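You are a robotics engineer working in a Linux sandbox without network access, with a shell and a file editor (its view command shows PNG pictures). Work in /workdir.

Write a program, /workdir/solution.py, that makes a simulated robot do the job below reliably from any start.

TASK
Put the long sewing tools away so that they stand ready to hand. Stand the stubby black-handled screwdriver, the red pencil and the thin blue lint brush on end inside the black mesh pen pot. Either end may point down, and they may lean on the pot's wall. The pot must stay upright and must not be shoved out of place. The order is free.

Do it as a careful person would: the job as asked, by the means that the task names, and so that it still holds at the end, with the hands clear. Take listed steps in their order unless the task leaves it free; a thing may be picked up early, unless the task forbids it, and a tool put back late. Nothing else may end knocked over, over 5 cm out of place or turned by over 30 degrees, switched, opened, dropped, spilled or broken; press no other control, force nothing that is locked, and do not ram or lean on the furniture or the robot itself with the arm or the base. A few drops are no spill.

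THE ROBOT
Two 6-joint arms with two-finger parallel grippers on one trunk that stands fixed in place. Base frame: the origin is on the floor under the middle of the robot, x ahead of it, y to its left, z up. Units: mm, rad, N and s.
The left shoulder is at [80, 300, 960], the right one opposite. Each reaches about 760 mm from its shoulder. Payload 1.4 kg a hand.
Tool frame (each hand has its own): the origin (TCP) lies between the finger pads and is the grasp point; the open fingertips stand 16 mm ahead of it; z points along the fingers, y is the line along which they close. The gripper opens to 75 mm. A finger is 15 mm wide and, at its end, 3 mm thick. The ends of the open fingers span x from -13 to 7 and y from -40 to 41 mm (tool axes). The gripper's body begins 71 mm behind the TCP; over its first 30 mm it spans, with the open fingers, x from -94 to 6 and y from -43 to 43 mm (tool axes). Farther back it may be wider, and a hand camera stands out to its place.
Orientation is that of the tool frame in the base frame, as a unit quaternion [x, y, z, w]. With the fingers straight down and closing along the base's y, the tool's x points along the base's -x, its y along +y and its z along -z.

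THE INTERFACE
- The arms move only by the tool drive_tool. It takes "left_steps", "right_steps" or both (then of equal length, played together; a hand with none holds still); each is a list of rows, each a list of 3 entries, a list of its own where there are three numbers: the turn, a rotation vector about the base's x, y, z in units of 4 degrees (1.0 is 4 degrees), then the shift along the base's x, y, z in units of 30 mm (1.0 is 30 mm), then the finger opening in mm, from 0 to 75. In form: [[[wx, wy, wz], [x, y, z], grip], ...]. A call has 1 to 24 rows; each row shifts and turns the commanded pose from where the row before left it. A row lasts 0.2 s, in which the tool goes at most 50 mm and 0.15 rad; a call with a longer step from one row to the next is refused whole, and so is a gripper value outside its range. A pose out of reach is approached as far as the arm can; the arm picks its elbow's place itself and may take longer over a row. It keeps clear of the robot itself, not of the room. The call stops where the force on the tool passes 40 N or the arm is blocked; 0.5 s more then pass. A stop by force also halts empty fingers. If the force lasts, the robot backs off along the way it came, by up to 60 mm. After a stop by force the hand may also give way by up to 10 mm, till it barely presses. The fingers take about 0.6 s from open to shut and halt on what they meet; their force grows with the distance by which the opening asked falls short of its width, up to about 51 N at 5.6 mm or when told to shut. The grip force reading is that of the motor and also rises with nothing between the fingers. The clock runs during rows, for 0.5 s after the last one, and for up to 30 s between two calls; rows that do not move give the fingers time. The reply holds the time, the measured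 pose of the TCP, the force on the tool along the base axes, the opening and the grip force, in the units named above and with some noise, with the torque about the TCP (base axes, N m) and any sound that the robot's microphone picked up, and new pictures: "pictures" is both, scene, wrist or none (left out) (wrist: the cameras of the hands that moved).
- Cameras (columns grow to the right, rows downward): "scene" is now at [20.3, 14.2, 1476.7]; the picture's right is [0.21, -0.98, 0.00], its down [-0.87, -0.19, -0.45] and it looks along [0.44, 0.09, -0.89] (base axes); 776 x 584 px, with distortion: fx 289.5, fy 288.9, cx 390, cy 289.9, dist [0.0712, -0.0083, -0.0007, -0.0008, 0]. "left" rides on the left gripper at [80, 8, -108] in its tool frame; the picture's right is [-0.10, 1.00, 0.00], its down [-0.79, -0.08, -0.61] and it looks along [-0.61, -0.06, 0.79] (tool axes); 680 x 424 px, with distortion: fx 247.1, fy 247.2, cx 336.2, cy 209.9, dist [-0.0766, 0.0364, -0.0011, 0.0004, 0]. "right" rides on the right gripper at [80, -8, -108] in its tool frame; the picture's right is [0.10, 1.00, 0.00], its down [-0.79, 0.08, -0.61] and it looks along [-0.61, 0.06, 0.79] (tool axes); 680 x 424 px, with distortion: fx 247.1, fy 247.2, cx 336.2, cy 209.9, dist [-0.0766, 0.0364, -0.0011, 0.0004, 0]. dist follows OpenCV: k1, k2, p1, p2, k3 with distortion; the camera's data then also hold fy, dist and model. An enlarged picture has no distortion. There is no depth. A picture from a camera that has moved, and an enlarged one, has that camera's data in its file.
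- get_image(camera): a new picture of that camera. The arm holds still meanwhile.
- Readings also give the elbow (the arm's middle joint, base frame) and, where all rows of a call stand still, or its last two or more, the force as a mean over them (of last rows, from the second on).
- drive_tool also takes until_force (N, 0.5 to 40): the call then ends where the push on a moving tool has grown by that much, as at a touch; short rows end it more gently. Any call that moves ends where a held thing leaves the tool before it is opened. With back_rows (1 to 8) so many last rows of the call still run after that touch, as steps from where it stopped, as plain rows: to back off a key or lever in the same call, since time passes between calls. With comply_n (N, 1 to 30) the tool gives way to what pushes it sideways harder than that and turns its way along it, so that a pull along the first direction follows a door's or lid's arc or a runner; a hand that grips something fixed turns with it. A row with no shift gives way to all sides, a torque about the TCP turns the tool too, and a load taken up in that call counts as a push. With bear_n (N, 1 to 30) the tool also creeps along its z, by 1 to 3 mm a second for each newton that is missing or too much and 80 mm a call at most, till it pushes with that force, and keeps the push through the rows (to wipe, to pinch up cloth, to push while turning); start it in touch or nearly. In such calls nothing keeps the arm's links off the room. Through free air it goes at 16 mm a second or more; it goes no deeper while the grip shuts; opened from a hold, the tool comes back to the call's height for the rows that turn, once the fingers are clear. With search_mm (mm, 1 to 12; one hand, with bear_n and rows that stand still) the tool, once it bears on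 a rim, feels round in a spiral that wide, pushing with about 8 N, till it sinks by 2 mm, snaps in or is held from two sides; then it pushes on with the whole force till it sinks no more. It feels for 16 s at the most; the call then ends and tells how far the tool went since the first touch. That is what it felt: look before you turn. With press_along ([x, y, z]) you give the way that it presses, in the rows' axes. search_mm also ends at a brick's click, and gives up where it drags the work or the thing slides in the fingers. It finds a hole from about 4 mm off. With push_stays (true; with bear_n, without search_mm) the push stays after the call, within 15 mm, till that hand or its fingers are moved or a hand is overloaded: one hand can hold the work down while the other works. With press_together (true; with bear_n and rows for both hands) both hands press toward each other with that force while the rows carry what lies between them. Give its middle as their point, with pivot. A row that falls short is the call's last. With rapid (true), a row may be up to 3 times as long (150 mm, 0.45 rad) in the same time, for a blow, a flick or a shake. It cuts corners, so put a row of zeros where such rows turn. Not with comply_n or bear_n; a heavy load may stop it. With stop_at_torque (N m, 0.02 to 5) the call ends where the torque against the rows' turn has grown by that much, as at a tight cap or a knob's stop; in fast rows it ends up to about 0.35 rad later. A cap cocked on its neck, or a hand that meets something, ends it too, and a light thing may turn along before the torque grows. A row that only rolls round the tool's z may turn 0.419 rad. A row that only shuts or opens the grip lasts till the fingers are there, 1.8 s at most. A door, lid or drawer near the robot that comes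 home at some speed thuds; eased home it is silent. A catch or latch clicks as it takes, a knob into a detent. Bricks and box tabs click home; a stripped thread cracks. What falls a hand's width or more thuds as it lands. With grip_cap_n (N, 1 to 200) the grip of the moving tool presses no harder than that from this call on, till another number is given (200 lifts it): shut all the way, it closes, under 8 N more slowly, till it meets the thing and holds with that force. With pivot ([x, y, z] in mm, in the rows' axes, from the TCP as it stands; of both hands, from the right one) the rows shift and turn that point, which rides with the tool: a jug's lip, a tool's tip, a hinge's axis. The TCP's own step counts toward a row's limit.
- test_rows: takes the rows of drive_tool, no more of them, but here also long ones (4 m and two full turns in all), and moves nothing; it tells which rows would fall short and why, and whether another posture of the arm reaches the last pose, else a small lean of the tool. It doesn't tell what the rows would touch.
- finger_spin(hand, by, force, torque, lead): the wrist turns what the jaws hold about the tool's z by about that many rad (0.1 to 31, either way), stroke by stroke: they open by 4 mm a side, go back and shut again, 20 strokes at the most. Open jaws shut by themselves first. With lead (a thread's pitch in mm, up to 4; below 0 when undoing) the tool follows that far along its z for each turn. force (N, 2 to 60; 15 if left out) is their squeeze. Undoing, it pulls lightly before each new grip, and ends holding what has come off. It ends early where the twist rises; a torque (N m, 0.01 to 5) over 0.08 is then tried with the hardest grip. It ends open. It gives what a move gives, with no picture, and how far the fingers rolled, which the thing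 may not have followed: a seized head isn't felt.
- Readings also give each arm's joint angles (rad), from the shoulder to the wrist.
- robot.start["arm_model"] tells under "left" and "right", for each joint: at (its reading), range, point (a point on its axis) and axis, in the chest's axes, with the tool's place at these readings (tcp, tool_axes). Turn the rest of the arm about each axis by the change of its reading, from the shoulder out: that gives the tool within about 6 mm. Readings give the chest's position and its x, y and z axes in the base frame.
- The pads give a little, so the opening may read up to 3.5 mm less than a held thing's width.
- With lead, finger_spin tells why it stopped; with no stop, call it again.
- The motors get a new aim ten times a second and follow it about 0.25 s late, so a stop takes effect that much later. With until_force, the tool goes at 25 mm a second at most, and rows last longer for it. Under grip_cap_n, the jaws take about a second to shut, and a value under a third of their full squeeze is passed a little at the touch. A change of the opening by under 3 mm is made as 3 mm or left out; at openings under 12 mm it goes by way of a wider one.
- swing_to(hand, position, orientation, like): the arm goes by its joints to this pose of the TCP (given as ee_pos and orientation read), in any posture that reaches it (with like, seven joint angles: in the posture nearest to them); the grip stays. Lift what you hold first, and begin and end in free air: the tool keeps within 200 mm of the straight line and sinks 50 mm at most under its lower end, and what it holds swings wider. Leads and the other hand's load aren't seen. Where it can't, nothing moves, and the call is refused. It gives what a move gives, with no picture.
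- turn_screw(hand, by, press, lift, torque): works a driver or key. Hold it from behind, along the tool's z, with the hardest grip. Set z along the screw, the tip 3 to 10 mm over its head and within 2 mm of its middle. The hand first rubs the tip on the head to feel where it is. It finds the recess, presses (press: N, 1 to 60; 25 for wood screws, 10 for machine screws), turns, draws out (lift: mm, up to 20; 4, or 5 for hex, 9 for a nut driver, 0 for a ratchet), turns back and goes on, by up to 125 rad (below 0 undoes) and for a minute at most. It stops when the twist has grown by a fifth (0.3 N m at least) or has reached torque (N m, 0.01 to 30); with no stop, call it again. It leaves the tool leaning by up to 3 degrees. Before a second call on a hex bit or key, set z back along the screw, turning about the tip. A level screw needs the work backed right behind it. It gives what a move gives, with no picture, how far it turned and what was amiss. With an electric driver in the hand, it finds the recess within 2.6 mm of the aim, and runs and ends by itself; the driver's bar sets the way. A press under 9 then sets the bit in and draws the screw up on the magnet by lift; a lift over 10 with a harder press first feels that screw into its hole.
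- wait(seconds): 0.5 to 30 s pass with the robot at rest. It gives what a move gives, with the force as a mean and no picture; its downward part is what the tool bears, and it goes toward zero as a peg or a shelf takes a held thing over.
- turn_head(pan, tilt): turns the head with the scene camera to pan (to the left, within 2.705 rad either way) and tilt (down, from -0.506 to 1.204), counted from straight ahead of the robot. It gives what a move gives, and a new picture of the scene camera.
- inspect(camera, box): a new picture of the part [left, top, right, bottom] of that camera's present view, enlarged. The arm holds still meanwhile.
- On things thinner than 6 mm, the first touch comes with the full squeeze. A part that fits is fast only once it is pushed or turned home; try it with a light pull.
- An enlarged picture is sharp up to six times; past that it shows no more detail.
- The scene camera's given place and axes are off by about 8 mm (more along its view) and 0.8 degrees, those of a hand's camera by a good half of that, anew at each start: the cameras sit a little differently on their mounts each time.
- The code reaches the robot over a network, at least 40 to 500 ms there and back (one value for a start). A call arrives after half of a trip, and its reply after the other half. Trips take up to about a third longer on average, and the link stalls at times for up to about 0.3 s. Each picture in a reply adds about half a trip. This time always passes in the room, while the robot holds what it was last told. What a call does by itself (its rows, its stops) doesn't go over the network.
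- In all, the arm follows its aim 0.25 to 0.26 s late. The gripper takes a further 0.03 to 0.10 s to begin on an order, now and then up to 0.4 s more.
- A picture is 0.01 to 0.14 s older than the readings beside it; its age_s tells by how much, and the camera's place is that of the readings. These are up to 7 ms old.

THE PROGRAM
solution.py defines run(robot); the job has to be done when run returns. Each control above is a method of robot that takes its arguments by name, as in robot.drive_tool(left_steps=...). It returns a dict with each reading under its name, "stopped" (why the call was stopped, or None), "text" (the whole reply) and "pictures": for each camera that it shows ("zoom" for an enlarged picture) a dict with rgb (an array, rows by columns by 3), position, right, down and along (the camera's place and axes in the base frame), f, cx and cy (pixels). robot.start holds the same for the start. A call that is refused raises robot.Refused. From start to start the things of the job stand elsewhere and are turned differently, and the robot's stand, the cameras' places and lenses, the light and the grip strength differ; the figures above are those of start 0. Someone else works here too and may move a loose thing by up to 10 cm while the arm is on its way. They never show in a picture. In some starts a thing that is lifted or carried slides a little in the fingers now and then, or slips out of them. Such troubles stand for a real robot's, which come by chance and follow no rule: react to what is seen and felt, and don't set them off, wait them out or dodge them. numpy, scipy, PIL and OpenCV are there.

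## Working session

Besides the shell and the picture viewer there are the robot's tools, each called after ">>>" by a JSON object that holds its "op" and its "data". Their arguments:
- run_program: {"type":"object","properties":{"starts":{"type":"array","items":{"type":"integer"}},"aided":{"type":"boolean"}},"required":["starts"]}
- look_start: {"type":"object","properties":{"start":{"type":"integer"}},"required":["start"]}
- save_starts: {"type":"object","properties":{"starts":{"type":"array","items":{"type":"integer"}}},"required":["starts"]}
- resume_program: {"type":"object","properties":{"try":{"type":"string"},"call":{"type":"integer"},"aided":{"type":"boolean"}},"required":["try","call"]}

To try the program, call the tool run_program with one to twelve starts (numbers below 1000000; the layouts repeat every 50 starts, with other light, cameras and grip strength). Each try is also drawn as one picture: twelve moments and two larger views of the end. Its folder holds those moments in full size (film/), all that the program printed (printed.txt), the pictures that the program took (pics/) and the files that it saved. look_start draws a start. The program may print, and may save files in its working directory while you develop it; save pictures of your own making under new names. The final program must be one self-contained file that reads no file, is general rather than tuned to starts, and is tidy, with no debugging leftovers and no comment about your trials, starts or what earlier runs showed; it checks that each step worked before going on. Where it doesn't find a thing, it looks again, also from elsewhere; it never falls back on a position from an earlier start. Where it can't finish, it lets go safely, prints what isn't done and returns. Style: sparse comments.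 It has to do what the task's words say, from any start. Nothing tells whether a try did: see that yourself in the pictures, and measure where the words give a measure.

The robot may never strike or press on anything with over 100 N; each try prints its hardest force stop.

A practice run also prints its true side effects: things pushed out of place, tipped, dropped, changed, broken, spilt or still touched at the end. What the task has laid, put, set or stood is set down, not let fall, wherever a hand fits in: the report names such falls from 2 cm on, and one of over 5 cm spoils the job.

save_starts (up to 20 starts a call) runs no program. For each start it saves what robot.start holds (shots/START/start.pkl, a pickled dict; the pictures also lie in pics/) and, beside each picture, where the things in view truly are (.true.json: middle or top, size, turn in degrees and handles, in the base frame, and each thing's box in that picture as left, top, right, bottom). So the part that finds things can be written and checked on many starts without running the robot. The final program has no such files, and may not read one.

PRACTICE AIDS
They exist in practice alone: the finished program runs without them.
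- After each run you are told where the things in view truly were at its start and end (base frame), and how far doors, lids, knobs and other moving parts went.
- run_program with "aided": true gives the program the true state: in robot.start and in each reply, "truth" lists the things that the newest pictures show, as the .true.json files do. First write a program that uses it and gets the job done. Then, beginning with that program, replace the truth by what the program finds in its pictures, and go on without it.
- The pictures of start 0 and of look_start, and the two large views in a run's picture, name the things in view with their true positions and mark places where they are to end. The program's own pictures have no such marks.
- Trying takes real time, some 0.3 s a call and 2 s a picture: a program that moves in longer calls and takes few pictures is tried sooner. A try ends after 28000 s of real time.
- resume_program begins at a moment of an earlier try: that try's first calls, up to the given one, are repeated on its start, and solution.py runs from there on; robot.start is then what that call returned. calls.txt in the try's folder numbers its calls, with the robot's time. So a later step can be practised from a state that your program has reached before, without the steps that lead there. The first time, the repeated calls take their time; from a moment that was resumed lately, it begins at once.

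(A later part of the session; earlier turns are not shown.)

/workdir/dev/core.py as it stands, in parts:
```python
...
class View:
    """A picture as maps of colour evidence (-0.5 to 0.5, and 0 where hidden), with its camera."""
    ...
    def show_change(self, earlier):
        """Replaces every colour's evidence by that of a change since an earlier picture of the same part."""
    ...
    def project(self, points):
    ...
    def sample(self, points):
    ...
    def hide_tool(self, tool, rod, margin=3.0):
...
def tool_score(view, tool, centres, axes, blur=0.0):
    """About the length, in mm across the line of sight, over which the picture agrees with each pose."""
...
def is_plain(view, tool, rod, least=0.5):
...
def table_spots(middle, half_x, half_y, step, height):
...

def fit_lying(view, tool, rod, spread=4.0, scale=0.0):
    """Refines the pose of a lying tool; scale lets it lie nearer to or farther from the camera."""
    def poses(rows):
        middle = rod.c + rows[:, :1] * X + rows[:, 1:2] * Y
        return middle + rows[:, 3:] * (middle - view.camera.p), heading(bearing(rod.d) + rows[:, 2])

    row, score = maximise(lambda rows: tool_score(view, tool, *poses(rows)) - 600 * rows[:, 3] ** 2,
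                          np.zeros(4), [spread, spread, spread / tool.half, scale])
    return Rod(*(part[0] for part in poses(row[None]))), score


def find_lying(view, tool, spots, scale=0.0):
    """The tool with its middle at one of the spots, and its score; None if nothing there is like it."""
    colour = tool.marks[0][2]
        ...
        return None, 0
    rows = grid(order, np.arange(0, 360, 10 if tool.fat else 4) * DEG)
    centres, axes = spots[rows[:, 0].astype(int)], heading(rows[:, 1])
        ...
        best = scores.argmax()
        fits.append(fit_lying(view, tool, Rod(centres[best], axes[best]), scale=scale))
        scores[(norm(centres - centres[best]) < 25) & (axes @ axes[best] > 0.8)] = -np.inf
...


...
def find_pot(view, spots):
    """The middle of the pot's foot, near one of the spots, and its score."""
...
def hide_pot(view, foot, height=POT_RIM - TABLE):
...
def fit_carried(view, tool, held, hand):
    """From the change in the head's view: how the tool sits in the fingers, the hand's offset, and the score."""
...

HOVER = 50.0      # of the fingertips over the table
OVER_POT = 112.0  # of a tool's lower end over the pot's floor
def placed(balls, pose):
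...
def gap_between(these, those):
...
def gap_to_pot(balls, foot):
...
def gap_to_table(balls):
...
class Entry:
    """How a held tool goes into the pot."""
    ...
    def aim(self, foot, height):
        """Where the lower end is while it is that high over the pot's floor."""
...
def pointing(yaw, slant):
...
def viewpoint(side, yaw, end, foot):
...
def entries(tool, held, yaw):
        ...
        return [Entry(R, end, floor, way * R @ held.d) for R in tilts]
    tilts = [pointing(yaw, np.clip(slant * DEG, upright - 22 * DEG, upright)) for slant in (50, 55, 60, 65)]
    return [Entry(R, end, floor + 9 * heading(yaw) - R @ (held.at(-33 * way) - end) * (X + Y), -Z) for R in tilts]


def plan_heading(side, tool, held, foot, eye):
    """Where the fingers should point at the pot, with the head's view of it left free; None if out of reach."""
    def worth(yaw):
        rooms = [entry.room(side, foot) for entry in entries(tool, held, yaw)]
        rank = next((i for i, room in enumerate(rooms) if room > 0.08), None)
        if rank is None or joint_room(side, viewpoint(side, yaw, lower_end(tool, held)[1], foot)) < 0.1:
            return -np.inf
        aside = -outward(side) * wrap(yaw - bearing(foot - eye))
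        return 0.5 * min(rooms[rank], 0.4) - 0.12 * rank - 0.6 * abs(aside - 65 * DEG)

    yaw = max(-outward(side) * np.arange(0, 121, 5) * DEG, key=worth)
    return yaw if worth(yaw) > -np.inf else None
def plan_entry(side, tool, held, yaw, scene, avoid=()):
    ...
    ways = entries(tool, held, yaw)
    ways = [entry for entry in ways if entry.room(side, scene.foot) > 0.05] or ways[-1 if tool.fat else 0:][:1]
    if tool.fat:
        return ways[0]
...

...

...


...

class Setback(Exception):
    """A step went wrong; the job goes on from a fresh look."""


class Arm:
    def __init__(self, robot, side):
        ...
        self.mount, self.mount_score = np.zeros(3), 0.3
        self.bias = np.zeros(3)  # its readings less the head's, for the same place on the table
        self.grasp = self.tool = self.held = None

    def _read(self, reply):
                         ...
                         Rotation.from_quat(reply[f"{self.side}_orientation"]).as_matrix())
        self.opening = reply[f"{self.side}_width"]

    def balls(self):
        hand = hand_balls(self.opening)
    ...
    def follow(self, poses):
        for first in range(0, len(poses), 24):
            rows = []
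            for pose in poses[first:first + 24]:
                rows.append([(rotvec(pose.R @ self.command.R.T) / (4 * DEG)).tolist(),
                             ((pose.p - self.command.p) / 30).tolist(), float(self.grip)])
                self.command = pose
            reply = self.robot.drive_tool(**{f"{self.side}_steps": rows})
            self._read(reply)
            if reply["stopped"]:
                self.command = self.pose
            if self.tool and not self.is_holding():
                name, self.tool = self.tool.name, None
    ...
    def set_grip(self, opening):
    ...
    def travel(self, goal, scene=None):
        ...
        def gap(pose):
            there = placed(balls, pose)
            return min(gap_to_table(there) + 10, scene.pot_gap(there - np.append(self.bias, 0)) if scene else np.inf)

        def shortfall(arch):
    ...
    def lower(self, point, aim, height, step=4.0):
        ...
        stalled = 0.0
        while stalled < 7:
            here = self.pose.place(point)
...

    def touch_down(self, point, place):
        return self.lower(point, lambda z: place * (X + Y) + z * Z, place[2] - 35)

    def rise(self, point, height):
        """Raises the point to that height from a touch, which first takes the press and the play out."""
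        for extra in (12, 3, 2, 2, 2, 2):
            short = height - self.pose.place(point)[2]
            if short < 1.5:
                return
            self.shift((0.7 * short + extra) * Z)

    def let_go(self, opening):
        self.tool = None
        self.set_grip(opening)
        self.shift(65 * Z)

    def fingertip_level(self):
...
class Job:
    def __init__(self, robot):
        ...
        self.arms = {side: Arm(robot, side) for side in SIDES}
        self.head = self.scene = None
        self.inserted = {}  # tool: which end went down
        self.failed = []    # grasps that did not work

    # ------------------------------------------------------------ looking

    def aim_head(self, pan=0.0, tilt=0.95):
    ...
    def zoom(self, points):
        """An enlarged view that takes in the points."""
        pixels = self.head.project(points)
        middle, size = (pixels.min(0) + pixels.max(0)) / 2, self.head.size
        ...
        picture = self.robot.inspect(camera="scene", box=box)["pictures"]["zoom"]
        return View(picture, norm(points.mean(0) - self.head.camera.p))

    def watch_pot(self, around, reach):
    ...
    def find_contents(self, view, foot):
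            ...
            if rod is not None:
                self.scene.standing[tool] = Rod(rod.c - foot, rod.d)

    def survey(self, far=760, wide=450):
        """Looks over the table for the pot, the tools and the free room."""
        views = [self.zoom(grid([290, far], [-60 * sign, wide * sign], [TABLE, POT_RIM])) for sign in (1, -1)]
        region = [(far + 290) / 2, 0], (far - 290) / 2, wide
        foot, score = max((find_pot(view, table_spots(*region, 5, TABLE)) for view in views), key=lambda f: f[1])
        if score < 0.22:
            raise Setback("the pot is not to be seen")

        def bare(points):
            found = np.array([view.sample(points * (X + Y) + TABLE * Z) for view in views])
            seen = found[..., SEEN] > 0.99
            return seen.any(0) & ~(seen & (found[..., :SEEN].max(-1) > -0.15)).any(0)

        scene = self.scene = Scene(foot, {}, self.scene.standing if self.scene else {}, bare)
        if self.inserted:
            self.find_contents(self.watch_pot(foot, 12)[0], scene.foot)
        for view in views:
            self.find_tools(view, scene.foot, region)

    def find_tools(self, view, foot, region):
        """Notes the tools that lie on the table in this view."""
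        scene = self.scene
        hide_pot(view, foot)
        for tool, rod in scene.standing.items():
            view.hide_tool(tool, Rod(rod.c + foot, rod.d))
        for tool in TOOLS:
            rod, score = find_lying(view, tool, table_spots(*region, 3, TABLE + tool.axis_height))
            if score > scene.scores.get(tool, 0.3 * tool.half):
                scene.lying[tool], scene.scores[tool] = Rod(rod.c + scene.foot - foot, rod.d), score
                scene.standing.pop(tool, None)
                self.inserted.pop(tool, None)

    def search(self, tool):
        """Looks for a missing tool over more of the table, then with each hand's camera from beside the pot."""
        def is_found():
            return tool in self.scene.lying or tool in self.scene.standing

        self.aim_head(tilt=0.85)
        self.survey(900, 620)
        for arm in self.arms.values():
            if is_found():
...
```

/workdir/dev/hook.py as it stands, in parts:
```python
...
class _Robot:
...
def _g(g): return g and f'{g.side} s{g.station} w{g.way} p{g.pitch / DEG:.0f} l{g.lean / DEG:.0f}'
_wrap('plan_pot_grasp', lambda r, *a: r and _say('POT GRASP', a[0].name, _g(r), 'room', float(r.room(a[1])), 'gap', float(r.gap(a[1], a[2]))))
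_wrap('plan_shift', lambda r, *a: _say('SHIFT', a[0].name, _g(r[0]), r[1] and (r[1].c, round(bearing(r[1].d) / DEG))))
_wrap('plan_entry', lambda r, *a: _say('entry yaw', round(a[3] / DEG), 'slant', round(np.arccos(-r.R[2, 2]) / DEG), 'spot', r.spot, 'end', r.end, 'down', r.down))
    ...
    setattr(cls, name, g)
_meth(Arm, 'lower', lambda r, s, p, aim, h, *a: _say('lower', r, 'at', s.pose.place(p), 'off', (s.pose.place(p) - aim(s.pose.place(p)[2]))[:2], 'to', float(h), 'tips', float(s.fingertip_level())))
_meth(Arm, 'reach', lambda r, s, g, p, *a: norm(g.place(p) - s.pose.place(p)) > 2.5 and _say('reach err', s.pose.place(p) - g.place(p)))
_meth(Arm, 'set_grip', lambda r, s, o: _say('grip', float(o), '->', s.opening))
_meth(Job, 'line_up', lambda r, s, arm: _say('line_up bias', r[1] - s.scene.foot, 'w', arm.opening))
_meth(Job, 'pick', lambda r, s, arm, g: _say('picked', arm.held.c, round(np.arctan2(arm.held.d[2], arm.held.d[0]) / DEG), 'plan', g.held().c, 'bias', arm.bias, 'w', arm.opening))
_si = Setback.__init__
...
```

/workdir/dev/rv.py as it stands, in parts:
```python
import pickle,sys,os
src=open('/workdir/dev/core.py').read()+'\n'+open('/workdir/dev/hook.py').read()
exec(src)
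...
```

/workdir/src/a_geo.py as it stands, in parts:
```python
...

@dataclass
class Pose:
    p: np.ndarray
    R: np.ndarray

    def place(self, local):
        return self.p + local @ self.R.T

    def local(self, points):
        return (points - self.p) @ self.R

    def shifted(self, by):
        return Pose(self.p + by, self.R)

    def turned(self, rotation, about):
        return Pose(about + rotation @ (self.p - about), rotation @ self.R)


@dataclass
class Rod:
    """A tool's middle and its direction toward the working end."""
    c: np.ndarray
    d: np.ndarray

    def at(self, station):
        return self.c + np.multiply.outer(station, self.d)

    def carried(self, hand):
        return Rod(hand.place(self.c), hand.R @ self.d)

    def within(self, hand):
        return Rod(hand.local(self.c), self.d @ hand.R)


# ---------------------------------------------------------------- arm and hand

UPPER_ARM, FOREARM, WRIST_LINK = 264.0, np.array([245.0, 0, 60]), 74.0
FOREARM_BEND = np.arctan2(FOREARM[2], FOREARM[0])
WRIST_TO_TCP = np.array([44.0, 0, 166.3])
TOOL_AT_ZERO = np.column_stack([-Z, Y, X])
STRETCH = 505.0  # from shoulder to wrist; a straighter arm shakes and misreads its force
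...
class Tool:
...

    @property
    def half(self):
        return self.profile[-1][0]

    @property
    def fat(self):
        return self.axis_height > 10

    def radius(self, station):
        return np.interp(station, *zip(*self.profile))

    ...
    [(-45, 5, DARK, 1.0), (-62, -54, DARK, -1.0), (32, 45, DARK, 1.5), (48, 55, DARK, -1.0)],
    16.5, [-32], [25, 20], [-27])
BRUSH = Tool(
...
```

```bash
cd /workdir && cp -r src src_v1 && python3 - <<'E'
def sub(path, pairs):
    s=open(path).read()
    for a,b in pairs:
        assert s.count(a)==1,(path,a[:60],s.count(a))
        s=s.replace(a,b)
    open(path,'w').write(s)

sub('src/a_geo.py',[
('''    def carried(self, hand):
''','''    def shifted(self, by):
        return Rod(self.c + by, self.d)

    def carried(self, hand):
'''),
('''    def radius(self, station):
''','''    @property
    def rest(self):
        """The station on which it lies."""
        return -30.0 if self.fat else 0.0

    def resting(self, rod, table=TABLE):
        return rod.shifted((table + self.axis_height - rod.at(self.rest)[2]) * Z)

    def radius(self, station):
'''),
('16.5, [-32], [25, 20], [-27])','16.5, [-32], [30, 25], [-27])'),
])

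sub('src/b_see.py',[
('''def fit_lying(view, tool, rod, spread=4.0, scale=0.0):
    """Refines the pose of a lying tool; scale lets it lie nearer to or farther from the camera."""
    def poses(rows):
        middle = rod.c + rows[:, :1] * X + rows[:, 1:2] * Y
        return middle + rows[:, 3:] * (middle - view.camera.p), heading(bearing(rod.d) + rows[:, 2])

    row, score = maximise(lambda rows: tool_score(view, tool, *poses(rows)) - 600 * rows[:, 3] ** 2,
                          np.zeros(4), [spread, spread, spread / tool.half, scale])
    return Rod(*(part[0] for part in poses(row[None]))), score


def find_lying(view, tool, spots, scale=0.0):
''','''def fit_lying(view, tool, rod, scale=0.0):
    """Refines the pose of a lying tool; scale lets it lie nearer to or farther from the camera."""
    def poses(rows):
        rest = rod.at(tool.rest) + rows[:, :1] * X + rows[:, 1:2] * Y
        axes = heading(bearing(rod.d) + rows[:, 2], np.clip(rows[:, 4], -14 * DEG, 14 * DEG))
        return rest + rows[:, 3:4] * (rest - view.camera.p) - tool.rest * axes, axes

    def score(rows):
        return tool_score(view, tool, *poses(rows)) - 600 * rows[:, 3] ** 2 - 25 * rows[:, 4] ** 2

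    row, best = maximise(score, np.zeros(5), [4, 4, 4 / tool.half, scale, 6 * DEG if tool.fat else 0], 18)
    return Rod(*(part[0] for part in poses(row[None]))), best


def find_lying(view, tool, spots, yaws, scale=0.0):
'''),
('rows = grid(order, np.arange(0, 360, 10 if tool.fat else 4) * DEG)','rows = grid(order, np.arange(*yaws, (10 if tool.fat else 4) * DEG))'),
('Rod(centres[best], axes[best]), scale=scale))','Rod(centres[best], axes[best]), scale))'),
])

s=open('src/c_plan.py').read()
a,b=s.index('@dataclass\nclass Scene'),s.index('@dataclass\nclass Entry')
s=s[:a]+'''@dataclass
class Scene:
    """What the head has seen."""
    views: list
    foot: np.ndarray     # of the pot
    standing: dict       # tool: its rod, counted from the pot's foot
    lying: dict = field(default_factory=dict)   # tool: its rod
    scores: dict = field(default_factory=dict)  # of the lying tools' fits

    def shift(self, by):
        self.foot = self.foot + by
        self.lying = {tool: rod.shifted(by) for tool, rod in self.lying.items()}
        for view in self.views:
            view.camera = view.camera.shifted(by)

    def is_bare(self, points):
        found = np.array([view.sample(points * (X + Y) + TABLE * Z) for view in self.views])
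        seen = found[..., SEEN] > 0.99
        return seen.any(0) & ~(seen & (found[..., :SEEN].max(-1) > -0.15)).any(0)

    def edge(self):
        """The x at which the table begins."""
        rows = np.arange(280, 520, 4)
        bare = self.is_bare(grid(rows, span(300, 20), [0])).reshape(len(rows), -1).mean(1)
        return rows[np.argmax(np.minimum.accumulate(bare[::-1])[::-1] > 0.3)]

    def contents(self):
        return np.vstack([np.empty((0, 4))] + [tool.balls(rod.shifted(self.foot)) for tool, rod in self.standing.items()])

    def others(self, but):
        return np.vstack([np.empty((0, 4))] + [tool.balls(rod) for tool, rod in self.lying.items() if tool is not but])

    def pot_gap(self, balls):
        return min(gap_to_pot(balls, self.foot), gap_between(balls, self.contents()))

    def gap(self, balls, but):
        """How clear the balls stay of the pot and, with a lesser demand, of the lying tools."""
        return min(self.pot_gap(balls), gap_between(balls, self.others(but)) + 10)


@dataclass
class Grasp:
    side: str
    tool: Tool
    station: float
    way: int      # 1: the hand's x points to the tool's working end
    pitch: float
    lean: float = 0.0

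    @property
    def opening(self):
        return (54.0 if self.tool.fat else 28.0) + 20 * abs(self.lean)

    @property
    def tip(self):
        """The point between the fingertips that goes under the tool's axis; it is nearer to the lower finger."""
        return np.array([np.interp(self.pitch, [-0.2, 0.2], [FINGER_FRONT, FINGER_HEEL]),
                         (10 if self.tool.fat else 26) * self.lean, FINGER_END])

    def pose(self, rod):
        R = hand_axes(bearing(self.way * rod.d), self.pitch, self.lean)
        height = TABLE + (self.opening / 2 - abs(self.tip[1])) * abs(np.sin(self.lean))
        return Pose(rod.at(self.station) * (X + Y) + height * Z - R @ self.tip, R)

    def held(self):
        along = np.array([np.cos(self.pitch), 0, np.sin(self.pitch)])
        crossing = self.tip * (X + Z) + min(self.tool.axis_height, 13) * np.cross(Y, along)
        return Rod(crossing - self.station * self.way * along, self.way * along)

    def level(self):
        return replace(self, lean=0.0)

    def room(self, rod):
        pose = self.pose(rod)
        return joint_room(self.side, pose, pose.shifted(HOVER * Z))

    def gap(self, rod, scene):
        return scene.gap(placed(hand_balls(self.opening), self.pose(rod)), self.tool)


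def pot_grasps(tool, sides, pitches, leans=(0,)):
    """Grasps from which the tool can go straight into the pot."""
    return [Grasp(side, tool, station, 1 if station < 0 else -1, pitch * DEG, lean * DEG)
            for pitch, lean, station, side in itertools.product(pitches, leans, tool.holds, sides)]


def plan_pot_grasp(tool, scene, sides, failed):
    def worth(grasp):
        return (min(grasp.room(rod), 0.3) + grasp.pitch - 1.5 * abs(grasp.lean) + min(grasp.gap(rod, scene), 50) / 200
                - 0.2 * failed.count(grasp))

    rod = scene.lying[tool]
    grasps = pot_grasps(tool, sides, tool.pitches, (0, -8, 8, -16, 16) if tool.fat else (0, -7, 7))
    return max((grasp for grasp in grasps if grasp.room(rod) > 0.09 and grasp.gap(rod, scene) > 18
                and failed.count(grasp) < 2), key=worth, default=None)


def free_lies(tool, scene, sides):
    """Poses on the bare table from which the tool is easy to take for the pot, the nearest first."""
    rod = scene.lying[tool]
    rows = grid(np.arange(340, 620, 20), span(380, 20), np.arange(0, 360, 15) * DEG)
    centres, axes = np.column_stack([rows[:, :2], np.full(len(rows), TABLE + tool.axis_height)]), heading(rows[:, 2])
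    along, aside = grid(span(tool.half + 25, 15), span(45, 15)).T
    free = scene.is_bare(centres[:, None] + along[:, None] * axes[:, None]
                         + aside[:, None] * np.cross(Z, axes)[:, None]).all(1)
    effort = (norm(centres - rod.c) + 40 * np.abs(wrap(rows[:, 2] - bearing(rod.d)))
              + 1.5 * np.maximum(scene.edge() + 110 - rows[:, 0], 0))
    grasps = pot_grasps(tool, sides, tool.pitches[:1])
    for i in np.flatnonzero(free)[np.argsort(effort[free])]:
        lie = Rod(centres[i], axes[i])
        if any(grasp.room(lie) > 0.24 and grasp.gap(lie, scene) > 50 for grasp in grasps) \\
                and scene.gap(tool.balls(lie), tool) > 50:
            yield lie


def plan_lie(grasp, lies, scene):
    level = grasp.level()
    return next((lie for lie in lies if level.room(lie) > 0.1 and level.gap(lie, scene) > 40), None)


def plan_shift(tool, scene, sides, failed):
    """A grasp that reaches the tool where it lies, and a handier place for it."""
    def awkward(grasp):
        return (abs(grasp.lean) * (1 if tool.fat else 2) + 0.5 * abs(grasp.pitch - 0.1)
                + abs(grasp.station - tool.handles[0]) / 250 - 4 * min(grasp.room(rod), 0.13)
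                - min(grasp.gap(rod, scene), 25) / 25 + 0.2 * failed.count(grasp))

    rod = scene.lying[tool]
    grasps = [Grasp(side, tool, station, way, pitch * DEG, lean * DEG) for side, station, way, pitch, lean
              in itertools.product(SIDES, tool.handles, (1, -1), range(-36, 25, 6), range(-36, 37, 4))]
    grasps = [grasp for grasp in grasps if grasp.room(rod) > 0.02 and grasp.gap(rod, scene) > 4]
    lies = list(itertools.islice(free_lies(tool, scene, sides), 300))
    plans = ((grasp, plan_lie(grasp, lies, scene)) for grasp in sorted(grasps, key=awkward))
    return next((plan for plan in plans if plan[1]), (None, None))


'''+s[b:]
open('src/c_plan.py','w').write(s)
sub('src/c_plan.py',[
('HOVER = 50.0      # of the fingertips over the table','HOVER = 56.0      # of the fingertips over the table'),
('''    tilts = [pointing(yaw, np.clip(slant * DEG, upright - 22 * DEG, upright)) for slant in (50, 55, 60, 65)]
    return [Entry(R, end, floor + 9 * heading(yaw) - R @ (held.at(-33 * way) - end) * (X + Y), -Z) for R in tilts]


def plan_heading(side, tool, held, foot, eye):
    """Where the fingers should point at the pot, with the head's view of it left free; None if out of reach."""
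    def worth(yaw):
        rooms = [entry.room(side, foot) for entry in entries(tool, held, yaw)]
        rank = next((i for i, room in enumerate(rooms) if room > 0.08), None)
        if rank is None or joint_room(side, viewpoint(side, yaw, lower_end(tool, held)[1], foot)) < 0.1:
            return -np.inf
        aside = -outward(side) * wrap(yaw - bearing(foot - eye))
        return 0.5 * min(rooms[rank], 0.4) - 0.12 * rank - 0.6 * abs(aside - 65 * DEG)

''','''    tilts = [pointing(yaw, upright - lean * DEG) for lean in (8, 4, 12, 0, 16)]
    return [Entry(R, end, floor + 10 * heading(yaw) - R @ (held.at(-33 * way) - end) * (X + Y), -Z) for R in tilts]


def plan_heading(side, tool, held, scene, least):
    """Where the fingers should point at the pot, with the head's view of it left free; None if out of reach."""
    foot, eye, edge = scene.foot, scene.views[0].camera.p, scene.edge()

    def worth(yaw):
        view = viewpoint(side, yaw, lower_end(tool, held)[1], foot)
        rooms = np.array([entry.room(side, foot) for entry in entries(tool, held, yaw)])
        if min(rooms.max(), joint_room(side, view)) < least:
            return -np.inf
        ease = (2 * np.minimum(rooms, 0.2) - 0.06 * np.arange(len(rooms)))[rooms >= least].max()
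        aside = -outward(side) * wrap(yaw - bearing(foot - eye))
        return ease - 0.6 * abs(aside - 65 * DEG) - max(edge + 70 - view.place(held.c)[0], 0) / 150

'''),
('''    ways = [entry for entry in ways if entry.room(side, scene.foot) > 0.05] or ways[-1 if tool.fat else 0:][:1]
''','''    rooms = [entry.room(side, scene.foot) for entry in ways]
    ways = [entry for entry, room in zip(ways, rooms) if room >= min(max(rooms), 0.08)]
'''),
])

sub('src/d_arm.py',[
('''class Setback(Exception):''','''GRIP_FORCE = 25


class Setback(Exception):'''),
('''        self.bias = np.zeros(3)  # its readings less the head's, for the same place on the table
''',''),
('''        self.opening = reply[f"{self.side}_width"]
''','''        self.opening = reply[f"{self.side}_width"]
        self.borne = reply[f"{self.side}_ft_force"][2]
'''),
('''            rows = []
            for pose in poses[first:first + 24]:
                rows.append([(rotvec(pose.R @ self.command.R.T) / (4 * DEG)).tolist(),
                             ((pose.p - self.command.p) / 30).tolist(), float(self.grip)])
                self.command = pose
            reply = self.robot.drive_tool(**{f"{self.side}_steps": rows})
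            self._read(reply)
            if reply["stopped"]:
                self.command = self.pose
''','''            part = [self.command] + poses[first:first + 24]
            rows = [[(rotvec(b.R @ a.R.T) / (4 * DEG)).tolist(), ((b.p - a.p) / 30).tolist(), float(self.grip)]
                    for a, b in zip(part, part[1:])]
            reply = self.robot.drive_tool(**{f"{self.side}_steps": rows}, grip_cap_n=GRIP_FORCE)
            self._read(reply)
            self.command = self.pose if reply["stopped"] else part[-1]
'''),
('''            return min(gap_to_table(there) + 10, scene.pot_gap(there - np.append(self.bias, 0)) if scene else np.inf)
''','''            return min(gap_to_table(there) - 10, scene.gap(there, self.tool) if scene else np.inf)
'''),
('while stalled < 7:','while stalled < (7 if self.borne > 2.5 else 15):'),
('''    def touch_down(self, point, place):
        return self.lower(point, lambda z: place * (X + Y) + z * Z, place[2] - 35)

    def rise(self, point, height):
        """Raises the point to that height from a touch, which first takes the press and the play out."""
        for extra in (12, 3, 2, 2, 2, 2):
            short = height - self.pose.place(point)[2]
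            if short < 1.5:
                return
            self.shift((0.7 * short + extra) * Z)

    def let_go(self, opening):
        self.tool = None
        self.set_grip(opening)
        self.shift(65 * Z)
''','''    def touch_down(self, point, goal):
        """Lowers the hand from above its goal until the table bears it; False if it doesn't."""
        place = goal.place(point)
        self.reach(goal.shifted(38 * Z), point, 3.0, 3)
        self.shift(-14 * Z)
        return self.lower(point, lambda z: place * (X + Y) + z * Z, place[2] - 25)

    def lift(self, height, step=12.0):
        """Goes up, and toward the shoulder as far as the arm is overstretched."""
        inward = unit((arm_root(self.side) - self.command.p) * (X + Y))
        goals = [self.command.shifted(height * Z + back * inward) for back in range(0, 41, 5)]
        self.line(max(goals, key=lambda goal: min(joint_room(self.side, goal), 0)), step)

    def let_go(self, opening):
        self.tool = None
        self.set_grip(opening)
        self.lift(70)
'''),
])

s=open('src/e_job.py').read()
a=s.index('    def survey(self')
s=s[:a]+'''    def survey(self, far=760, wide=450):
        """Looks over the table for the pot, the tools and the free room."""
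        views = [self.zoom(grid([290, far], [-60 * sign, wide * sign], [TABLE, POT_RIM])) for sign in (1, -1)]
        region = [(far + 290) / 2, 0], (far - 290) / 2, wide
        foot, score = max((find_pot(view, table_spots(*region, 5, TABLE)) for view in views), key=lambda f: f[1])
        if score < 0.22:
            raise Setback("the pot is not to be seen")
        scene = self.scene = Scene(views, foot, self.scene.standing if self.scene else {})
        if self.inserted:
            self.find_contents(self.watch_pot(foot, 12)[0], scene.foot)
        for view in views:
            self.find_tools(view, scene.foot, region)
        if self.sighting:
            (tool, expected, seen), self.sighting = self.sighting, None
            if tool in scene.lying and norm(scene.lying[tool].c - expected.c) < 5:
                self.trust(tool, seen)

    def trust(self, tool, seen):
        """Shifts all that the head sees so that it agrees with a hand's sighting of a tool."""
        by = (seen.at(tool.rest) - self.scene.lying[tool].at(tool.rest)) * (X + Y)
        self.offset = self.offset + by
        self.scene.shift(by)
        self.scene.lying[tool] = tool.resting(seen)

    def find_tools(self, view, foot, region):
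        """Notes the tools that lie on the table in this view."""
        scene = self.scene
        hide_pot(view, foot)
        for tool, rod in scene.standing.items():
            view.hide_tool(tool, rod.shifted(foot))
        for tool in TOOLS:
            rod, score = find_lying(view, tool, table_spots(*region, 3, TABLE + tool.axis_height), (0, 2 * np.pi))
            if score > scene.scores.get(tool, 0.3 * tool.half):
                scene.lying[tool], scene.scores[tool] = rod.shifted((scene.foot - foot) * (X + Y)), score
                scene.standing.pop(tool, None)
                self.inserted.pop(tool, None)

    def search(self, tool):
        """Looks for a missing tool over more of the table, then with each hand's camera from beside the pot."""
        self.aim_head(tilt=0.85)
        self.survey(900, 620)
        for arm in self.arms.values():
            if tool in self.scene.lying or tool in self.scene.standing:
                return
            arm.grip = 60.0
            arm.travel(viewpoint(arm.side, -outward(arm.side) * 60 * DEG, 190 * Z, self.scene.foot), self.scene)
            view = arm.look(300)
            foot, score = find_pot(view, self.scene.foot + grid(span(44, 4), span(44, 4), span(20, 4)))
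            if score > 0.13:
                self.find_contents(view, foot)
                self.find_tools(view, foot, (foot, 300, 400))
            self.park(arm)

    # ------------------------------------------------------------ on the table

    def park(self, arm):
        if norm(arm.pose.p - arm.parking().p) > 25:
            arm.travel(arm.parking(), self.scene)

    def spot_from_above(self, arm, grasp):
        """Hovers over a lying tool and corrects the scene by what the hand's camera shows."""
        tool, rod = grasp.tool, self.scene.lying[grasp.tool]
        gap = grasp.gap(rod, self.scene)
        hover = grasp.pose(rod).shifted(HOVER * Z)
        away = max(40 - gap, 0) * unit((hover.place(-60 * (X + Z)) - self.scene.foot) * (X + Y))
        arm.grip = 60.0
        arm.travel(max((hover.shifted(away), hover.shifted(away / 2), hover),
                       key=lambda pose: joint_room(arm.side, pose) > 0), self.scene)
        view = arm.look(200, calibrate=True)
        spots = table_spots(rod.c, 46, 46, 2, TABLE + tool.axis_height)
        seen, _ = find_lying(view, tool, spots, bearing(rod.d) + np.array([-20, 21]) * DEG, 0.04)
        if seen is None:
            raise Setback(f"the {tool.name} is not where it was")
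        if norm((seen.at(tool.rest) - rod.at(tool.rest))[:2]) > np.clip(gap - 8, 14, 24):
            self.sighting = tool, rod, seen
            raise Setback(f"the {tool.name} may have been moved")
        self.trust(tool, seen)

    def straddle(self, arm, grasp):
        """Sets the open fingers on the table on both sides of the tool; returns its pose as seen from there."""
        tool, rod = grasp.tool, self.scene.lying[grasp.tool]
        arm.grip = grasp.opening
        for _ in range(4):
            goal = grasp.pose(rod)
            if joint_room(arm.side, goal) < -0.025:
                raise Setback(f"the {tool.name} is out of this hand's reach")
            if not arm.touch_down(grasp.tip, goal):
                raise Setback("the fingers did not find the table")
            view = arm.look(150)
            rod, _ = fit_lying(view, tool, tool.resting(rod, arm.fingertip_level()))
            if not is_plain(view, tool, rod, 0.3):
                raise Setback(f"the {tool.name} is not between the fingers")
            error = (rod.at(grasp.station) - arm.pose.place(grasp.tip)) * (X + Y)
            along, across = abs(error @ rod.d), abs(error @ np.cross(Z, rod.d))
            if along < (4.5 if tool.fat else 7) and across < 7 - (0 if tool.fat else 9 * abs(grasp.lean)):
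                break
        return rod

    def pick(self, arm, grasp):
        """Takes the tool under the hand and lifts it a little."""
        tool = grasp.tool
        rod = self.straddle(arm, grasp)
        if abs(grasp.lean) > 10 * DEG:  # the lower finger stays where it is while the other one closes
            arm.grip = 0.0
            arm.shift(np.sign(grasp.lean) * (grasp.opening / 2 - tool.axis_height) * arm.pose.R[:, 1], 3.0)
        elif tool.fat:
            arm.shift(17 * Z)
        arm.set_grip(0.0)
        held = rod.within(arm.pose)
        arm.grasp, arm.tool, arm.held = grasp, tool, Rod(held.c * (X + Z), unit(held.d * (X + Z)))
        arm.lift(60, 9.0)

    def lay(self, arm, lie):
        """Sets the held tool down on the table."""
        grasp = arm.grasp.level()
        goal = grasp.pose(lie)
        arm.travel(goal.shifted(HOVER * Z), self.scene)
        arm.touch_down(grasp.tip, goal)
        arm.let_go(grasp.opening)

    # ------------------------------------------------------------ at the pot

    def sight_pot(self, arm, foot, reach):
        """The pot's foot as the arm's readings have it, from the hand's camera; None if it is not seen."""
        view = arm.look(norm(foot + 95 * Z - arm.pose.place(arm.lens.p)))
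        view.hide_tool(arm.tool, arm.held.carried(arm.pose), 1.0)
        found, score = find_pot(view, foot + grid(span(reach, 4), span(reach, 4), span(min(reach, 20), 4)))
        return found if score > 0.13 else None

    def line_up(self, arm, blocked):
        """Brings the held tool over the pot; returns its way in and the pot's foot in the arm's readings."""
        tool, scene = arm.tool, self.scene
        for _ in range(4):
            around = scene.foot
            yaw = plan_heading(arm.side, tool, arm.held, scene, 0.0)
            if yaw is None:
                raise Setback("the pot is out of this hand's reach")
            arm.travel(viewpoint(arm.side, yaw, lower_end(tool, arm.held)[1], around), scene)
            before, moved = self.watch_pot(around, 112)
            if moved > 4:
                self.find_contents(before, scene.foot)
            if moved > 20:
                continue
            foot = self.sight_pot(arm, scene.foot, 44)
            if foot is None:
                raise Setback("the hand does not see the pot")
            entry = plan_entry(arm.side, tool, arm.held, yaw, scene, blocked)
            arm.line(entry.pose(foot, OVER_POT + (28 if entry.room(arm.side, foot + 20 * Z) > 0 else 12)), 15.0)
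            arm.reach(entry.pose(foot, OVER_POT), entry.end, 3.0, 2)
            view, moved = self.watch_pot(around, 112)
            if moved < 4:
                view.show_change(before)
                held, offset, score = fit_carried(view, tool, arm.held, arm.pose.shifted(scene.foot - foot))
                if score > 4:
                    arm.held, foot = held, foot - offset
                return plan_entry(arm.side, tool, arm.held, yaw, scene, blocked), foot
        raise Setback("the pot does not stay in its place")

    def insert(self, arm):
        """Stands the held tool in the pot."""
        tool, blocked = arm.tool, []

        def descend(height, step):
            floor = foot[2] + entry.spot[2]
            return arm.lower(entry.end, lambda z: entry.aim(foot, z - floor), floor + height, step)

        for _ in range(4):
            entry, foot = self.line_up(arm, blocked)
            arm.reach(entry.pose(foot, OVER_POT), entry.end, 2.0, 4)
            borne = descend(62, 8.0)
            if tool.fat and not borne:
                nearer = self.sight_pot(arm, foot, 12)
                foot = foot if nearer is None else nearer
            if not borne and not descend(16, 7.0):
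                descend(0 if tool.fat else -6, 4.0)
            height = arm.pose.place(entry.end)[2] - entry.aim(foot, 0)[2]
            if height < 16:
                self.inserted[tool] = lower_end(tool, arm.held)[0]
                arm.let_go(arm.opening + (8 if tool.fat else 14))
                return
            blocked.append(entry.aim(0 * foot, 84))
            arm.shift(entry.aim(foot, OVER_POT + 40) - entry.aim(foot, height))
        raise Setback(f"the {tool.name} does not go down into the pot")

    # ------------------------------------------------------------ the whole

    def reaching_sides(self, tool):
        """The arms that get the tool into the pot with ease, or else at all."""
        held = pot_grasps(tool, SIDES, tool.pitches)[0].held()
        choices = ([side for side in SIDES if plan_heading(side, tool, held, self.scene, least) is not None]
                   for least in (0.1, 0.05, 0.0))
        return next((sides for sides in choices if sides), [])

    def advance(self, tool):
        """Puts the tool into the pot, or first to where it is easier to take."""
        for _ in range(3):
            task = tool, self.scene, self.reaching_sides(tool), self.failed
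            grasp, lie = plan_pot_grasp(*task), None
            if grasp is None:
                grasp, lie = plan_shift(*task)
            if grasp is None:
                raise Setback(f"no hand reaches the {tool.name} and the pot")
            arm = self.arms[grasp.side]
            self.park(next(other for other in self.arms.values() if other is not arm))
            self.failed.append(grasp)
            self.spot_from_above(arm, grasp)
            if grasp.room(self.scene.lying[tool]) > 0.015 and grasp.gap(self.scene.lying[tool], self.scene) > 3:
                break
        self.pick(arm, grasp)
        if lie is None:
            self.insert(arm)
        else:
            self.lay(arm, plan_lie(grasp, free_lies(tool, self.scene, task[2]), self.scene) or lie)
        self.failed.clear()

    def clear_hands(self):
        """Sets down whatever is still held and parks both arms."""
        for arm in self.arms.values():
            if arm.tool:
                balls = placed(arm.balls(), arm.pose)
                if self.scene.pot_gap(balls) < 10:
                    arm.lift(max(POT_RIM + 40 - balls[:, 2].min(), 0))
                lies = free_lies(arm.tool, self.scene, self.reaching_sides(arm.tool) or SIDES)
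                self.lay(arm, plan_lie(arm.grasp, lies, self.scene) or self.scene.lying[arm.tool])
            elif self.scene and (arm.fingertip_level() < TABLE + 36
                                 or self.scene.pot_gap(placed(arm.balls(), arm.pose)) < 10):
                arm.let_go(max(arm.opening, 20))
            self.park(arm)

    def work(self):
        """Returns the tools that are not seen to stand in the pot."""
        tries = Counter()
        for _ in range(45):
            try:
                self.clear_hands()
                if self.head is None:
                    self.aim_head()
                self.survey()
                tool = next((tool for tool in TOOLS if tool not in self.scene.standing and tries[tool] < 12), None)
                if tool is None:
                    break
                tries[tool] += 1
                if tool not in self.scene.lying:
                    tries[tool] += 5
                    self.search(tool)
                if tool in self.scene.lying:
                    self.advance(tool)
            except (Setback, self.robot.Refused) as setback:
                print(f"Trying again: {setback}")
        return [tool for tool in TOOLS if not self.scene or tool not in self.scene.standing]


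def run(robot):
    left_over = Job(robot).work()
    for tool in left_over:
        print(f"Not done: the {tool.name} is not seen to stand in the pot.")
    if not left_over:
        print("All three tools stand in the pot.")
'''
open('src/e_job.py','w').write(s)
sub('src/e_job.py',[
('''        self.head = self.scene = None
        self.inserted = {}  # tool: which end went down
        self.failed = []    # grasps that did not work
''','''        self.head = self.scene = None
        self.offset = np.zeros(3)  # from the head's positions to the arms'
        self.sighting = None       # by a hand, of a tool that may have been moved
        self.inserted = {}         # tool: which end went down
        self.failed = []           # grasps that did not work
'''),
('pixels = self.head.project(points)','pixels = self.head.project(points - self.offset)'),
('''        return View(picture, norm(points.mean(0) - self.head.camera.p))
''','''        view = View(picture, norm(points.mean(0) - self.head.camera.p))
        view.camera = view.camera.shifted(self.offset)
        return view
'''),
('self.scene.standing[tool] = Rod(rod.c - foot, rod.d)','self.scene.standing[tool] = rod.shifted(-foot)'),
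])
sub('dev/hook.py',[
("'room', float(r.room(a[1])), 'gap', float(r.gap(a[1], a[2]))))","'room', float(r.room(a[1].lying[a[0]])), 'gap', float(r.gap(a[1].lying[a[0]], a[1]))))"),
("r[1] and (r[1].c, round(bearing(r[1].d) / DEG))))","r[1] and (r[1].c[:2].tolist(), round(bearing(r[1].d) / DEG), round(r[0].room(a[1].lying[a[0]]), 2), round(r[0].gap(a[1].lying[a[0]], a[1])))))"),
("lambda r, s, arm: _say('line_up bias'","lambda r, s, arm, *a: _say('line_up bias'"),
("'bias', arm.bias,","'offset', s.offset[:2],"),
("'tips', float(s.fingertip_level())))","'tips', float(s.fingertip_level()), 'F', s.borne))"),
])
E
python3 dev/build.py
cat > dev/t8.py <<'E'
from core import *
import json,time,sys
N={'stubby screwdriver':SCREWDRIVER,'lint brush':BRUSH,'pencil':PENCIL}
class V: camera=Pose(np.array([33,0,1488.]),np.eye(3))
class A(Arm):
    def __init__(s,side): s.side=side;s.tool=None;s.opening=30;s.command=s.parking();s.log=[]
    def follow(s,poses):
        for p in poses:
            s.log.append((joint_room(s.side,p),p.place(s.held.at(s.tool.rest))[0] if s.tool else 999,s.sc.gap(placed(s.balls(),p),s.tool),p.p[2]))
        s.command=poses[-1]
for i in map(int,sys.argv[1:]) if len(sys.argv)>1 else range(30):
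    T={t['name']:t for t in json.load(open(f'shots/{i}/pics/000_scene.true.json'))['things']}
    foot=np.array(T['pen pot']['centre'][:2]+[TABLE]);edge=T['marking chalk']['centre'][0]-373
    sc=Scene([V],foot,{},{N[n]:Rod(np.array(T[n]['centre'][:2]+[TABLE+N[n].axis_height]),heading(T[n]['yaw']*DEG)) for n in N})
    m=np.zeros((1000,1200),np.uint8);m[int(edge):int(edge)+315,:1000]=1;cv2.circle(m,(int(foot[1]+600),int(foot[0])),45,0,-1)
    sc.is_bare=lambda p:m[p[...,0].astype(int),p[...,1].astype(int)+600]>0
    job=Job.__new__(Job);job.scene=sc;o=[];t0=time.time()
    for tool in TOOLS:
        sides=job.reaching_sides(tool);rod=sc.lying[tool];g=plan_pot_grasp(tool,sc,sides,[]);txt=''
        if not g:
            g,lie=plan_shift(tool,sc,sides,[])
            if g is None: o.append('NONE');continue
            txt=f'S{g.side[0]} s{g.station} p{g.pitch/DEG:.0f} l{g.lean/DEG:.0f} r{g.room(rod):.2f} g{g.gap(rod,sc):.0f} '
            a=A(g.side);a.sc=sc;a.tool=tool;a.held=g.held();a.command=g.pose(rod).shifted(60*Z);a.travel(g.level().pose(lie).shifted(HOVER*Z),sc)
            txt+=f'e{min(l[1] for l in a.log)-edge:.0f} ';rod=sc.lying[tool]=lie;g=plan_pot_grasp(tool,sc,sides,[])
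        a=A(g.side);a.sc=sc;a.tool=tool;a.held=g.held();a.command=g.pose(rod).shifted(60*Z)
        yaw=plan_heading(g.side,tool,a.held,sc,0);a.travel(viewpoint(g.side,yaw,lower_end(tool,a.held)[1],foot),sc);L=np.array(a.log)
        e=plan_entry(g.side,tool,a.held,yaw,sc)
        txt+=f'|{g.side[0]}{len(sides)} p{g.pitch/DEG:.0f} l{g.lean/DEG:.0f} y{abs(yaw-bearing(foot-V.camera.p))/DEG:.0f} sl{np.arccos(-e.R[2,2])/DEG:.0f} r{e.room(g.side,foot):.2f} e{L[0,1]-edge:.0f}/{L[:,1].min()-edge:.0f}/{L[-1,1]-edge:.0f}'
        o.append(txt.ljust(70));del sc.lying[tool]
    print(str(i).ljust(2),*o,round(time.time()-t0),flush=True)
E
(timeout 550 python3 -u dev/t8.py $(seq 0 14) > /tmp/a.txt 2>&1 &  timeout 550 python3 -u dev/t8.py $(seq 15 29) > /tmp/b.txt 2>&1; wait); cat /tmp/a.txt /tmp/b.txt | sed 's/   */ ;; /g'
```

```text
0 ;; Sr s-27 p-6 l0 r0.12 g95 e110 |r2 p30 l0 y51 sl56 r0.10 e119/112/127 ;; Sr s5 p24 l-32 r0.14 g28 e99 |r2 p25 l0 y61 sl65 r0.21 e99/99/108 ;; Sl s0 p6 l-36 r0.13 g48 e139 |l2 p25 l0 y64 sl65 r0.26 e139/102/102 ;; 7
1 ;; Sr s-27 p-6 l0 r0.22 g83 e131 |r2 p30 l0 y50 sl52 r0.12 e133/114/114 ;; Sr s5 p-12 l0 r0.15 g146 e151 |r2 p25 l0 y65 sl65 r0.26 e152/95/95 ;; Sl s0 p12 l-4 r0.16 g27 e72 |l2 p25 l0 y65 sl65 r0.77 e71/43/65 ;; 8
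2 ;; Sl s-27 p-30 l0 r0.18 g74 e89 |l1 p30 l0 y47 sl60 r0.07 e102/102/163 ;; Sr s5 p6 l-20 r0.14 g158 e122 |r2 p25 l0 y43 sl65 r0.13 e122/122/128 ;; Sl s0 p6 l28 r0.13 g68 e162 |l1 p25 l0 y47 sl65 r0.12 e161/103/124 ;; 8
3 ;; |l2 p30 l0 y52 sl60 r0.15 e58/58/185 ;; Sr s5 p-24 l0 r0.14 g75 e149 |r2 p25 l0 y63 sl65 r0.31 e148/127/175 ;; |l2 p25 l0 y52 sl65 r0.18 e165/113/135 ;; 2
4 ;; Sr s-27 p6 l0 r0.23 g46 e139 |r2 p30 l0 y67 sl52 r0.34 e171/163/183 ;; |l2 p25 l0 y63 sl65 r0.52 e141/104/172 ;; |l2 p25 l0 y63 sl65 r0.42 e76/76/158 ;; 2
5 ;; |r2 p30 l8 y63 sl52 r0.34 e121/92/94 ;; Sr s5 p-36 l8 r0.13 g159 e132 |r2 p25 l0 y63 sl65 r0.59 e132/85/85 ;; Sl s0 p-18 l0 r0.17 g162 e192 |l2 p25 l0 y72 sl65 r0.69 e191/54/64 ;; 5
6 ;; Sr s-27 p0 l0 r0.19 g36 e108 |r2 p30 l0 y64 sl52 r0.42 e119/100/101 ;; Sr s5 p18 l-24 r0.12 g25 e172 |r2 p25 l0 y64 sl65 r0.67 e172/69/90 ;; Sl s0 p-24 l0 r0.23 g108 e211 |l2 p25 l0 y66 sl65 r0.60 e211/65/77 ;; 8
7 ;; Sr s-27 p0 l0 r0.19 g55 e132 |r2 p30 l0 y65 sl52 r0.49 e144/89/89 ;; Sr s5 p-36 l0 r0.13 g136 e152 |r2 p25 l0 y65 sl65 r0.74 e151/78/78 ;; |l2 p25 l0 y65 sl65 r0.63 e136/64/65 ;; 6
8 ;; |r1 p30 l0 y47 sl56 r0.11 e78/78/172 ;; Sr s5 p-18 l0 r0.12 g138 e122 |r1 p25 l0 y62 sl65 r0.19 e122/122/149 ;; Sl s0 p-30 l0 r0.30 g102 e62 |r1 p25 l0 y52 sl65 r0.19 e62/56/135 ;; 5
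9 ;; Sr s-27 p6 l0 r0.32 g99 e85 |r2 p30 l0 y64 sl52 r0.45 e98/98/119 ;; Sr s5 p-12 l-8 r0.12 g26 e112 |r2 p25 l0 y64 sl65 r0.69 e113/106/106 ;; |l2 p25 l0 y66 sl65 r0.39 e280/109/109 ;; 5
10 |r2 p30 l0 y65 sl52 r0.12 e75/75/133 ;; Sr s5 p-18 l0 r0.16 g270 e172 |r2 p25 l0 y65 sl65 r0.36 e172/111/111 ;; Sl s0 p-12 l0 r0.13 g44 e186 |l2 p25 l0 y65 sl65 r0.68 e192/61/82 ;; 5
11 Sr s-27 p-30 l0 r0.21 g25 e147 |r1 p30 l0 y57 sl56 r0.11 e147/147/165 ;; |r2 p25 l0 y67 sl65 r0.20 e113/76/124 ;; Sl s0 p-30 l0 r0.22 g56 e62 |r1 p25 l0 y57 sl65 r0.21 e62/52/128 ;; 4
12 |r2 p30 l0 y54 sl56 r0.12 e83/83/135 ;; Sr s5 p6 l20 r0.11 g97 e122 |r2 p25 l0 y64 sl65 r0.22 e121/88/115 ;; Sl s0 p-12 l0 r0.14 g169 e140 |l2 p25 l0 y61 sl65 r0.22 e142/93/93 ;; 6
13 |r2 p30 l0 y65 sl52 r0.51 e97/97/173 ;; |r2 p10 l0 y65 sl73 r0.78 e212/158/158 ;; |l2 p25 l0 y65 sl65 r0.24 e234/138/147 ;; 1
14 Sr s-27 p-6 l0 r0.17 g120 e94 |r2 p30 l0 y66 sl52 r0.50 e94/60/60 ;; Sr s5 p-36 l0 r0.19 g26 e162 |r2 p25 l0 y66 sl65 r0.75 e162/36/47 ;; Sl s0 p-18 l0 r0.15 g113 e122 |l2 p25 l0 y69 sl65 r0.36 e122/60/60 ;; 8
15 Sr s-27 p6 l0 r0.21 g53 e91 |r2 p30 l0 y63 sl52 r0.48 e92/85/85 ;; Sr s5 p-36 l0 r0.15 g22 e172 |r2 p25 l0 y63 sl65 r0.73 e173/44/74 ;; Sl s0 p6 l24 r0.14 g85 e212 |l2 p25 l0 y72 sl65 r0.61 e211/54/70 ;; 8
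16 |r2 p25 l-8 y66 sl57 r0.18 e160/160/202 ;; Sr s5 p18 l0 r0.14 g156 e202 |r2 p25 l0 y66 sl65 r0.33 e202/192/192 ;; Sl s0 p0 l0 r0.45 g27 e91 |l2 p25 l0 y64 sl65 r0.44 e102/96/181 ;; 5
17 Sr s-27 p-30 l0 r0.12 g67 e151 |r2 p30 l0 y51 sl60 r0.14 e151/131/131 ;; Sr s5 p-18 l0 r0.22 g68 e99 |r2 p25 l0 y61 sl65 r0.18 e98/58/95 ;; Sl s0 p-30 l0 r0.19 g129 e139 |l2 p25 l0 y64 sl65 r0.25 e138/76/105 ;; 7
18 Sr s-27 p6 l0 r0.51 g123 e70 |r2 p30 l0 y59 sl52 r0.10 e101/101/126 ;; Sr s5 p-30 l0 r0.13 g89 e119 |r2 p25 l0 y64 sl65 r0.31 e120/116/116 ;; Sl s-25 p-18 l4 r0.13 g25 e239 |l2 p25 l0 y66 sl65 r0.52 e238/53/55 ;; 6
19 |r2 p30 l0 y63 sl52 r0.21 e163/149/153 ;; |r2 p25 l0 y63 sl65 r0.46 e234/142/142 ;; Sl s0 p-18 l0 r0.16 g102 e191 |l2 p25 l0 y67 sl65 r0.40 e190/107/128 ;; 3
20 |r2 p30 l0 y56 sl52 r0.10 e110/110/122 ;; Sr s5 p6 l20 r0.15 g100 e152 |r2 p25 l0 y66 sl65 r0.26 e151/87/98 ;; Sl s0 p-6 l8 r0.12 g28 e52 |l2 p25 l0 y64 sl65 r0.77 e51/34/68 ;; 5
21 Sr s-27 p-24 l0 r0.84 g32 e75 |r2 p30 l0 y67 sl52 r0.50 e78/78/144 ;; Sr s5 p0 l0 r0.15 g124 e185 |r2 p25 l0 y67 sl65 r0.74 e201/131/133 ;; |l2 p25 l0 y63 sl65 r0.59 e162/108/120 ;; 5
22 |r2 p30 l0 y67 sl52 r0.33 e60/60/137 ;; Sr s5 p12 l-16 r0.10 g25 e112 |r2 p25 l0 y67 sl65 r0.57 e113/113/126 ;; |l2 p25 l0 y63 sl65 r0.42 e123/86/112 ;; 3
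23 |r1 p25 l0 y64 sl57 r0.26 e129/129/206 ;; |r2 p25 l0 y64 sl65 r0.41 e209/45/189 ;; |l2 p25 l0 y46 sl65 r0.06 e225/124/124 ;; 1
24 |r2 p30 l0 y58 sl56 r0.11 e75/75/205 ;; Sr s5 p0 l0 r0.15 g192 e202 |r2 p25 l0 y63 sl65 r0.25 e202/185/185 ;; |r2 p25 l0 y58 sl65 r0.20 e117/89/165 ;; 3
25 |r2 p30 l0 y54 sl52 r0.09 e129/129/213 ;; Sr s5 p6 l0 r0.14 g131 e156 |r2 p25 l0 y64 sl65 r0.27 e158/141/181 ;; |l2 p25 l0 y66 sl65 r0.42 e157/132/184 ;; 3
26 Sr s-27 p6 l36 r0.14 g49 e99 |r2 p30 l0 y67 sl52 r0.26 e99/78/78 ;; Sr s5 p-30 l0 r0.22 g155 e99 |r2 p25 l0 y67 sl65 r0.50 e98/51/69 ;; Sl s0 p6 l-20 r0.14 g58 e147 |l2 p25 l0 y78 sl65 r0.40 e158/40/68 ;; 7
27 Sr s-27 p-30 l0 r0.19 g44 e114 |r2 p30 l0 y66 sl52 r0.14 e115/115/132 ;; Sr s5 p6 l32 r0.14 g70 e122 |r2 p25 l0 y66 sl65 r0.37 e122/90/121 ;; Sl s-25 p6 l-16 r0.08 g25 e122 |l2 p25 l0 y64 sl65 r0.25 e122/91/91 ;; 7
28 Sr s-27 p6 l0 r0.29 g90 e150 |r2 p30 l0 y68 sl52 r0.73 e149/66/66 ;; Sr s5 p12 l0 r0.13 g255 e202 |r2 p25 l0 y68 sl65 r0.50 e200/53/53 ;; |l2 p25 l0 y67 sl65 r0.69 e142/58/66 ;; 6
29 Sl s-27 p-12 l0 r0.13 g39 e66 |r2 p30 l0 y56 sl56 r0.11 e68/68/193 ;; |r2 p25 l0 y66 sl65 r0.20 e210/144/174 ;; Sl s0 p0 l0 r0.18 g206 e132 |l2 p25 l0 y54 sl65 r0.20 e133/133/144 ;; 5
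```

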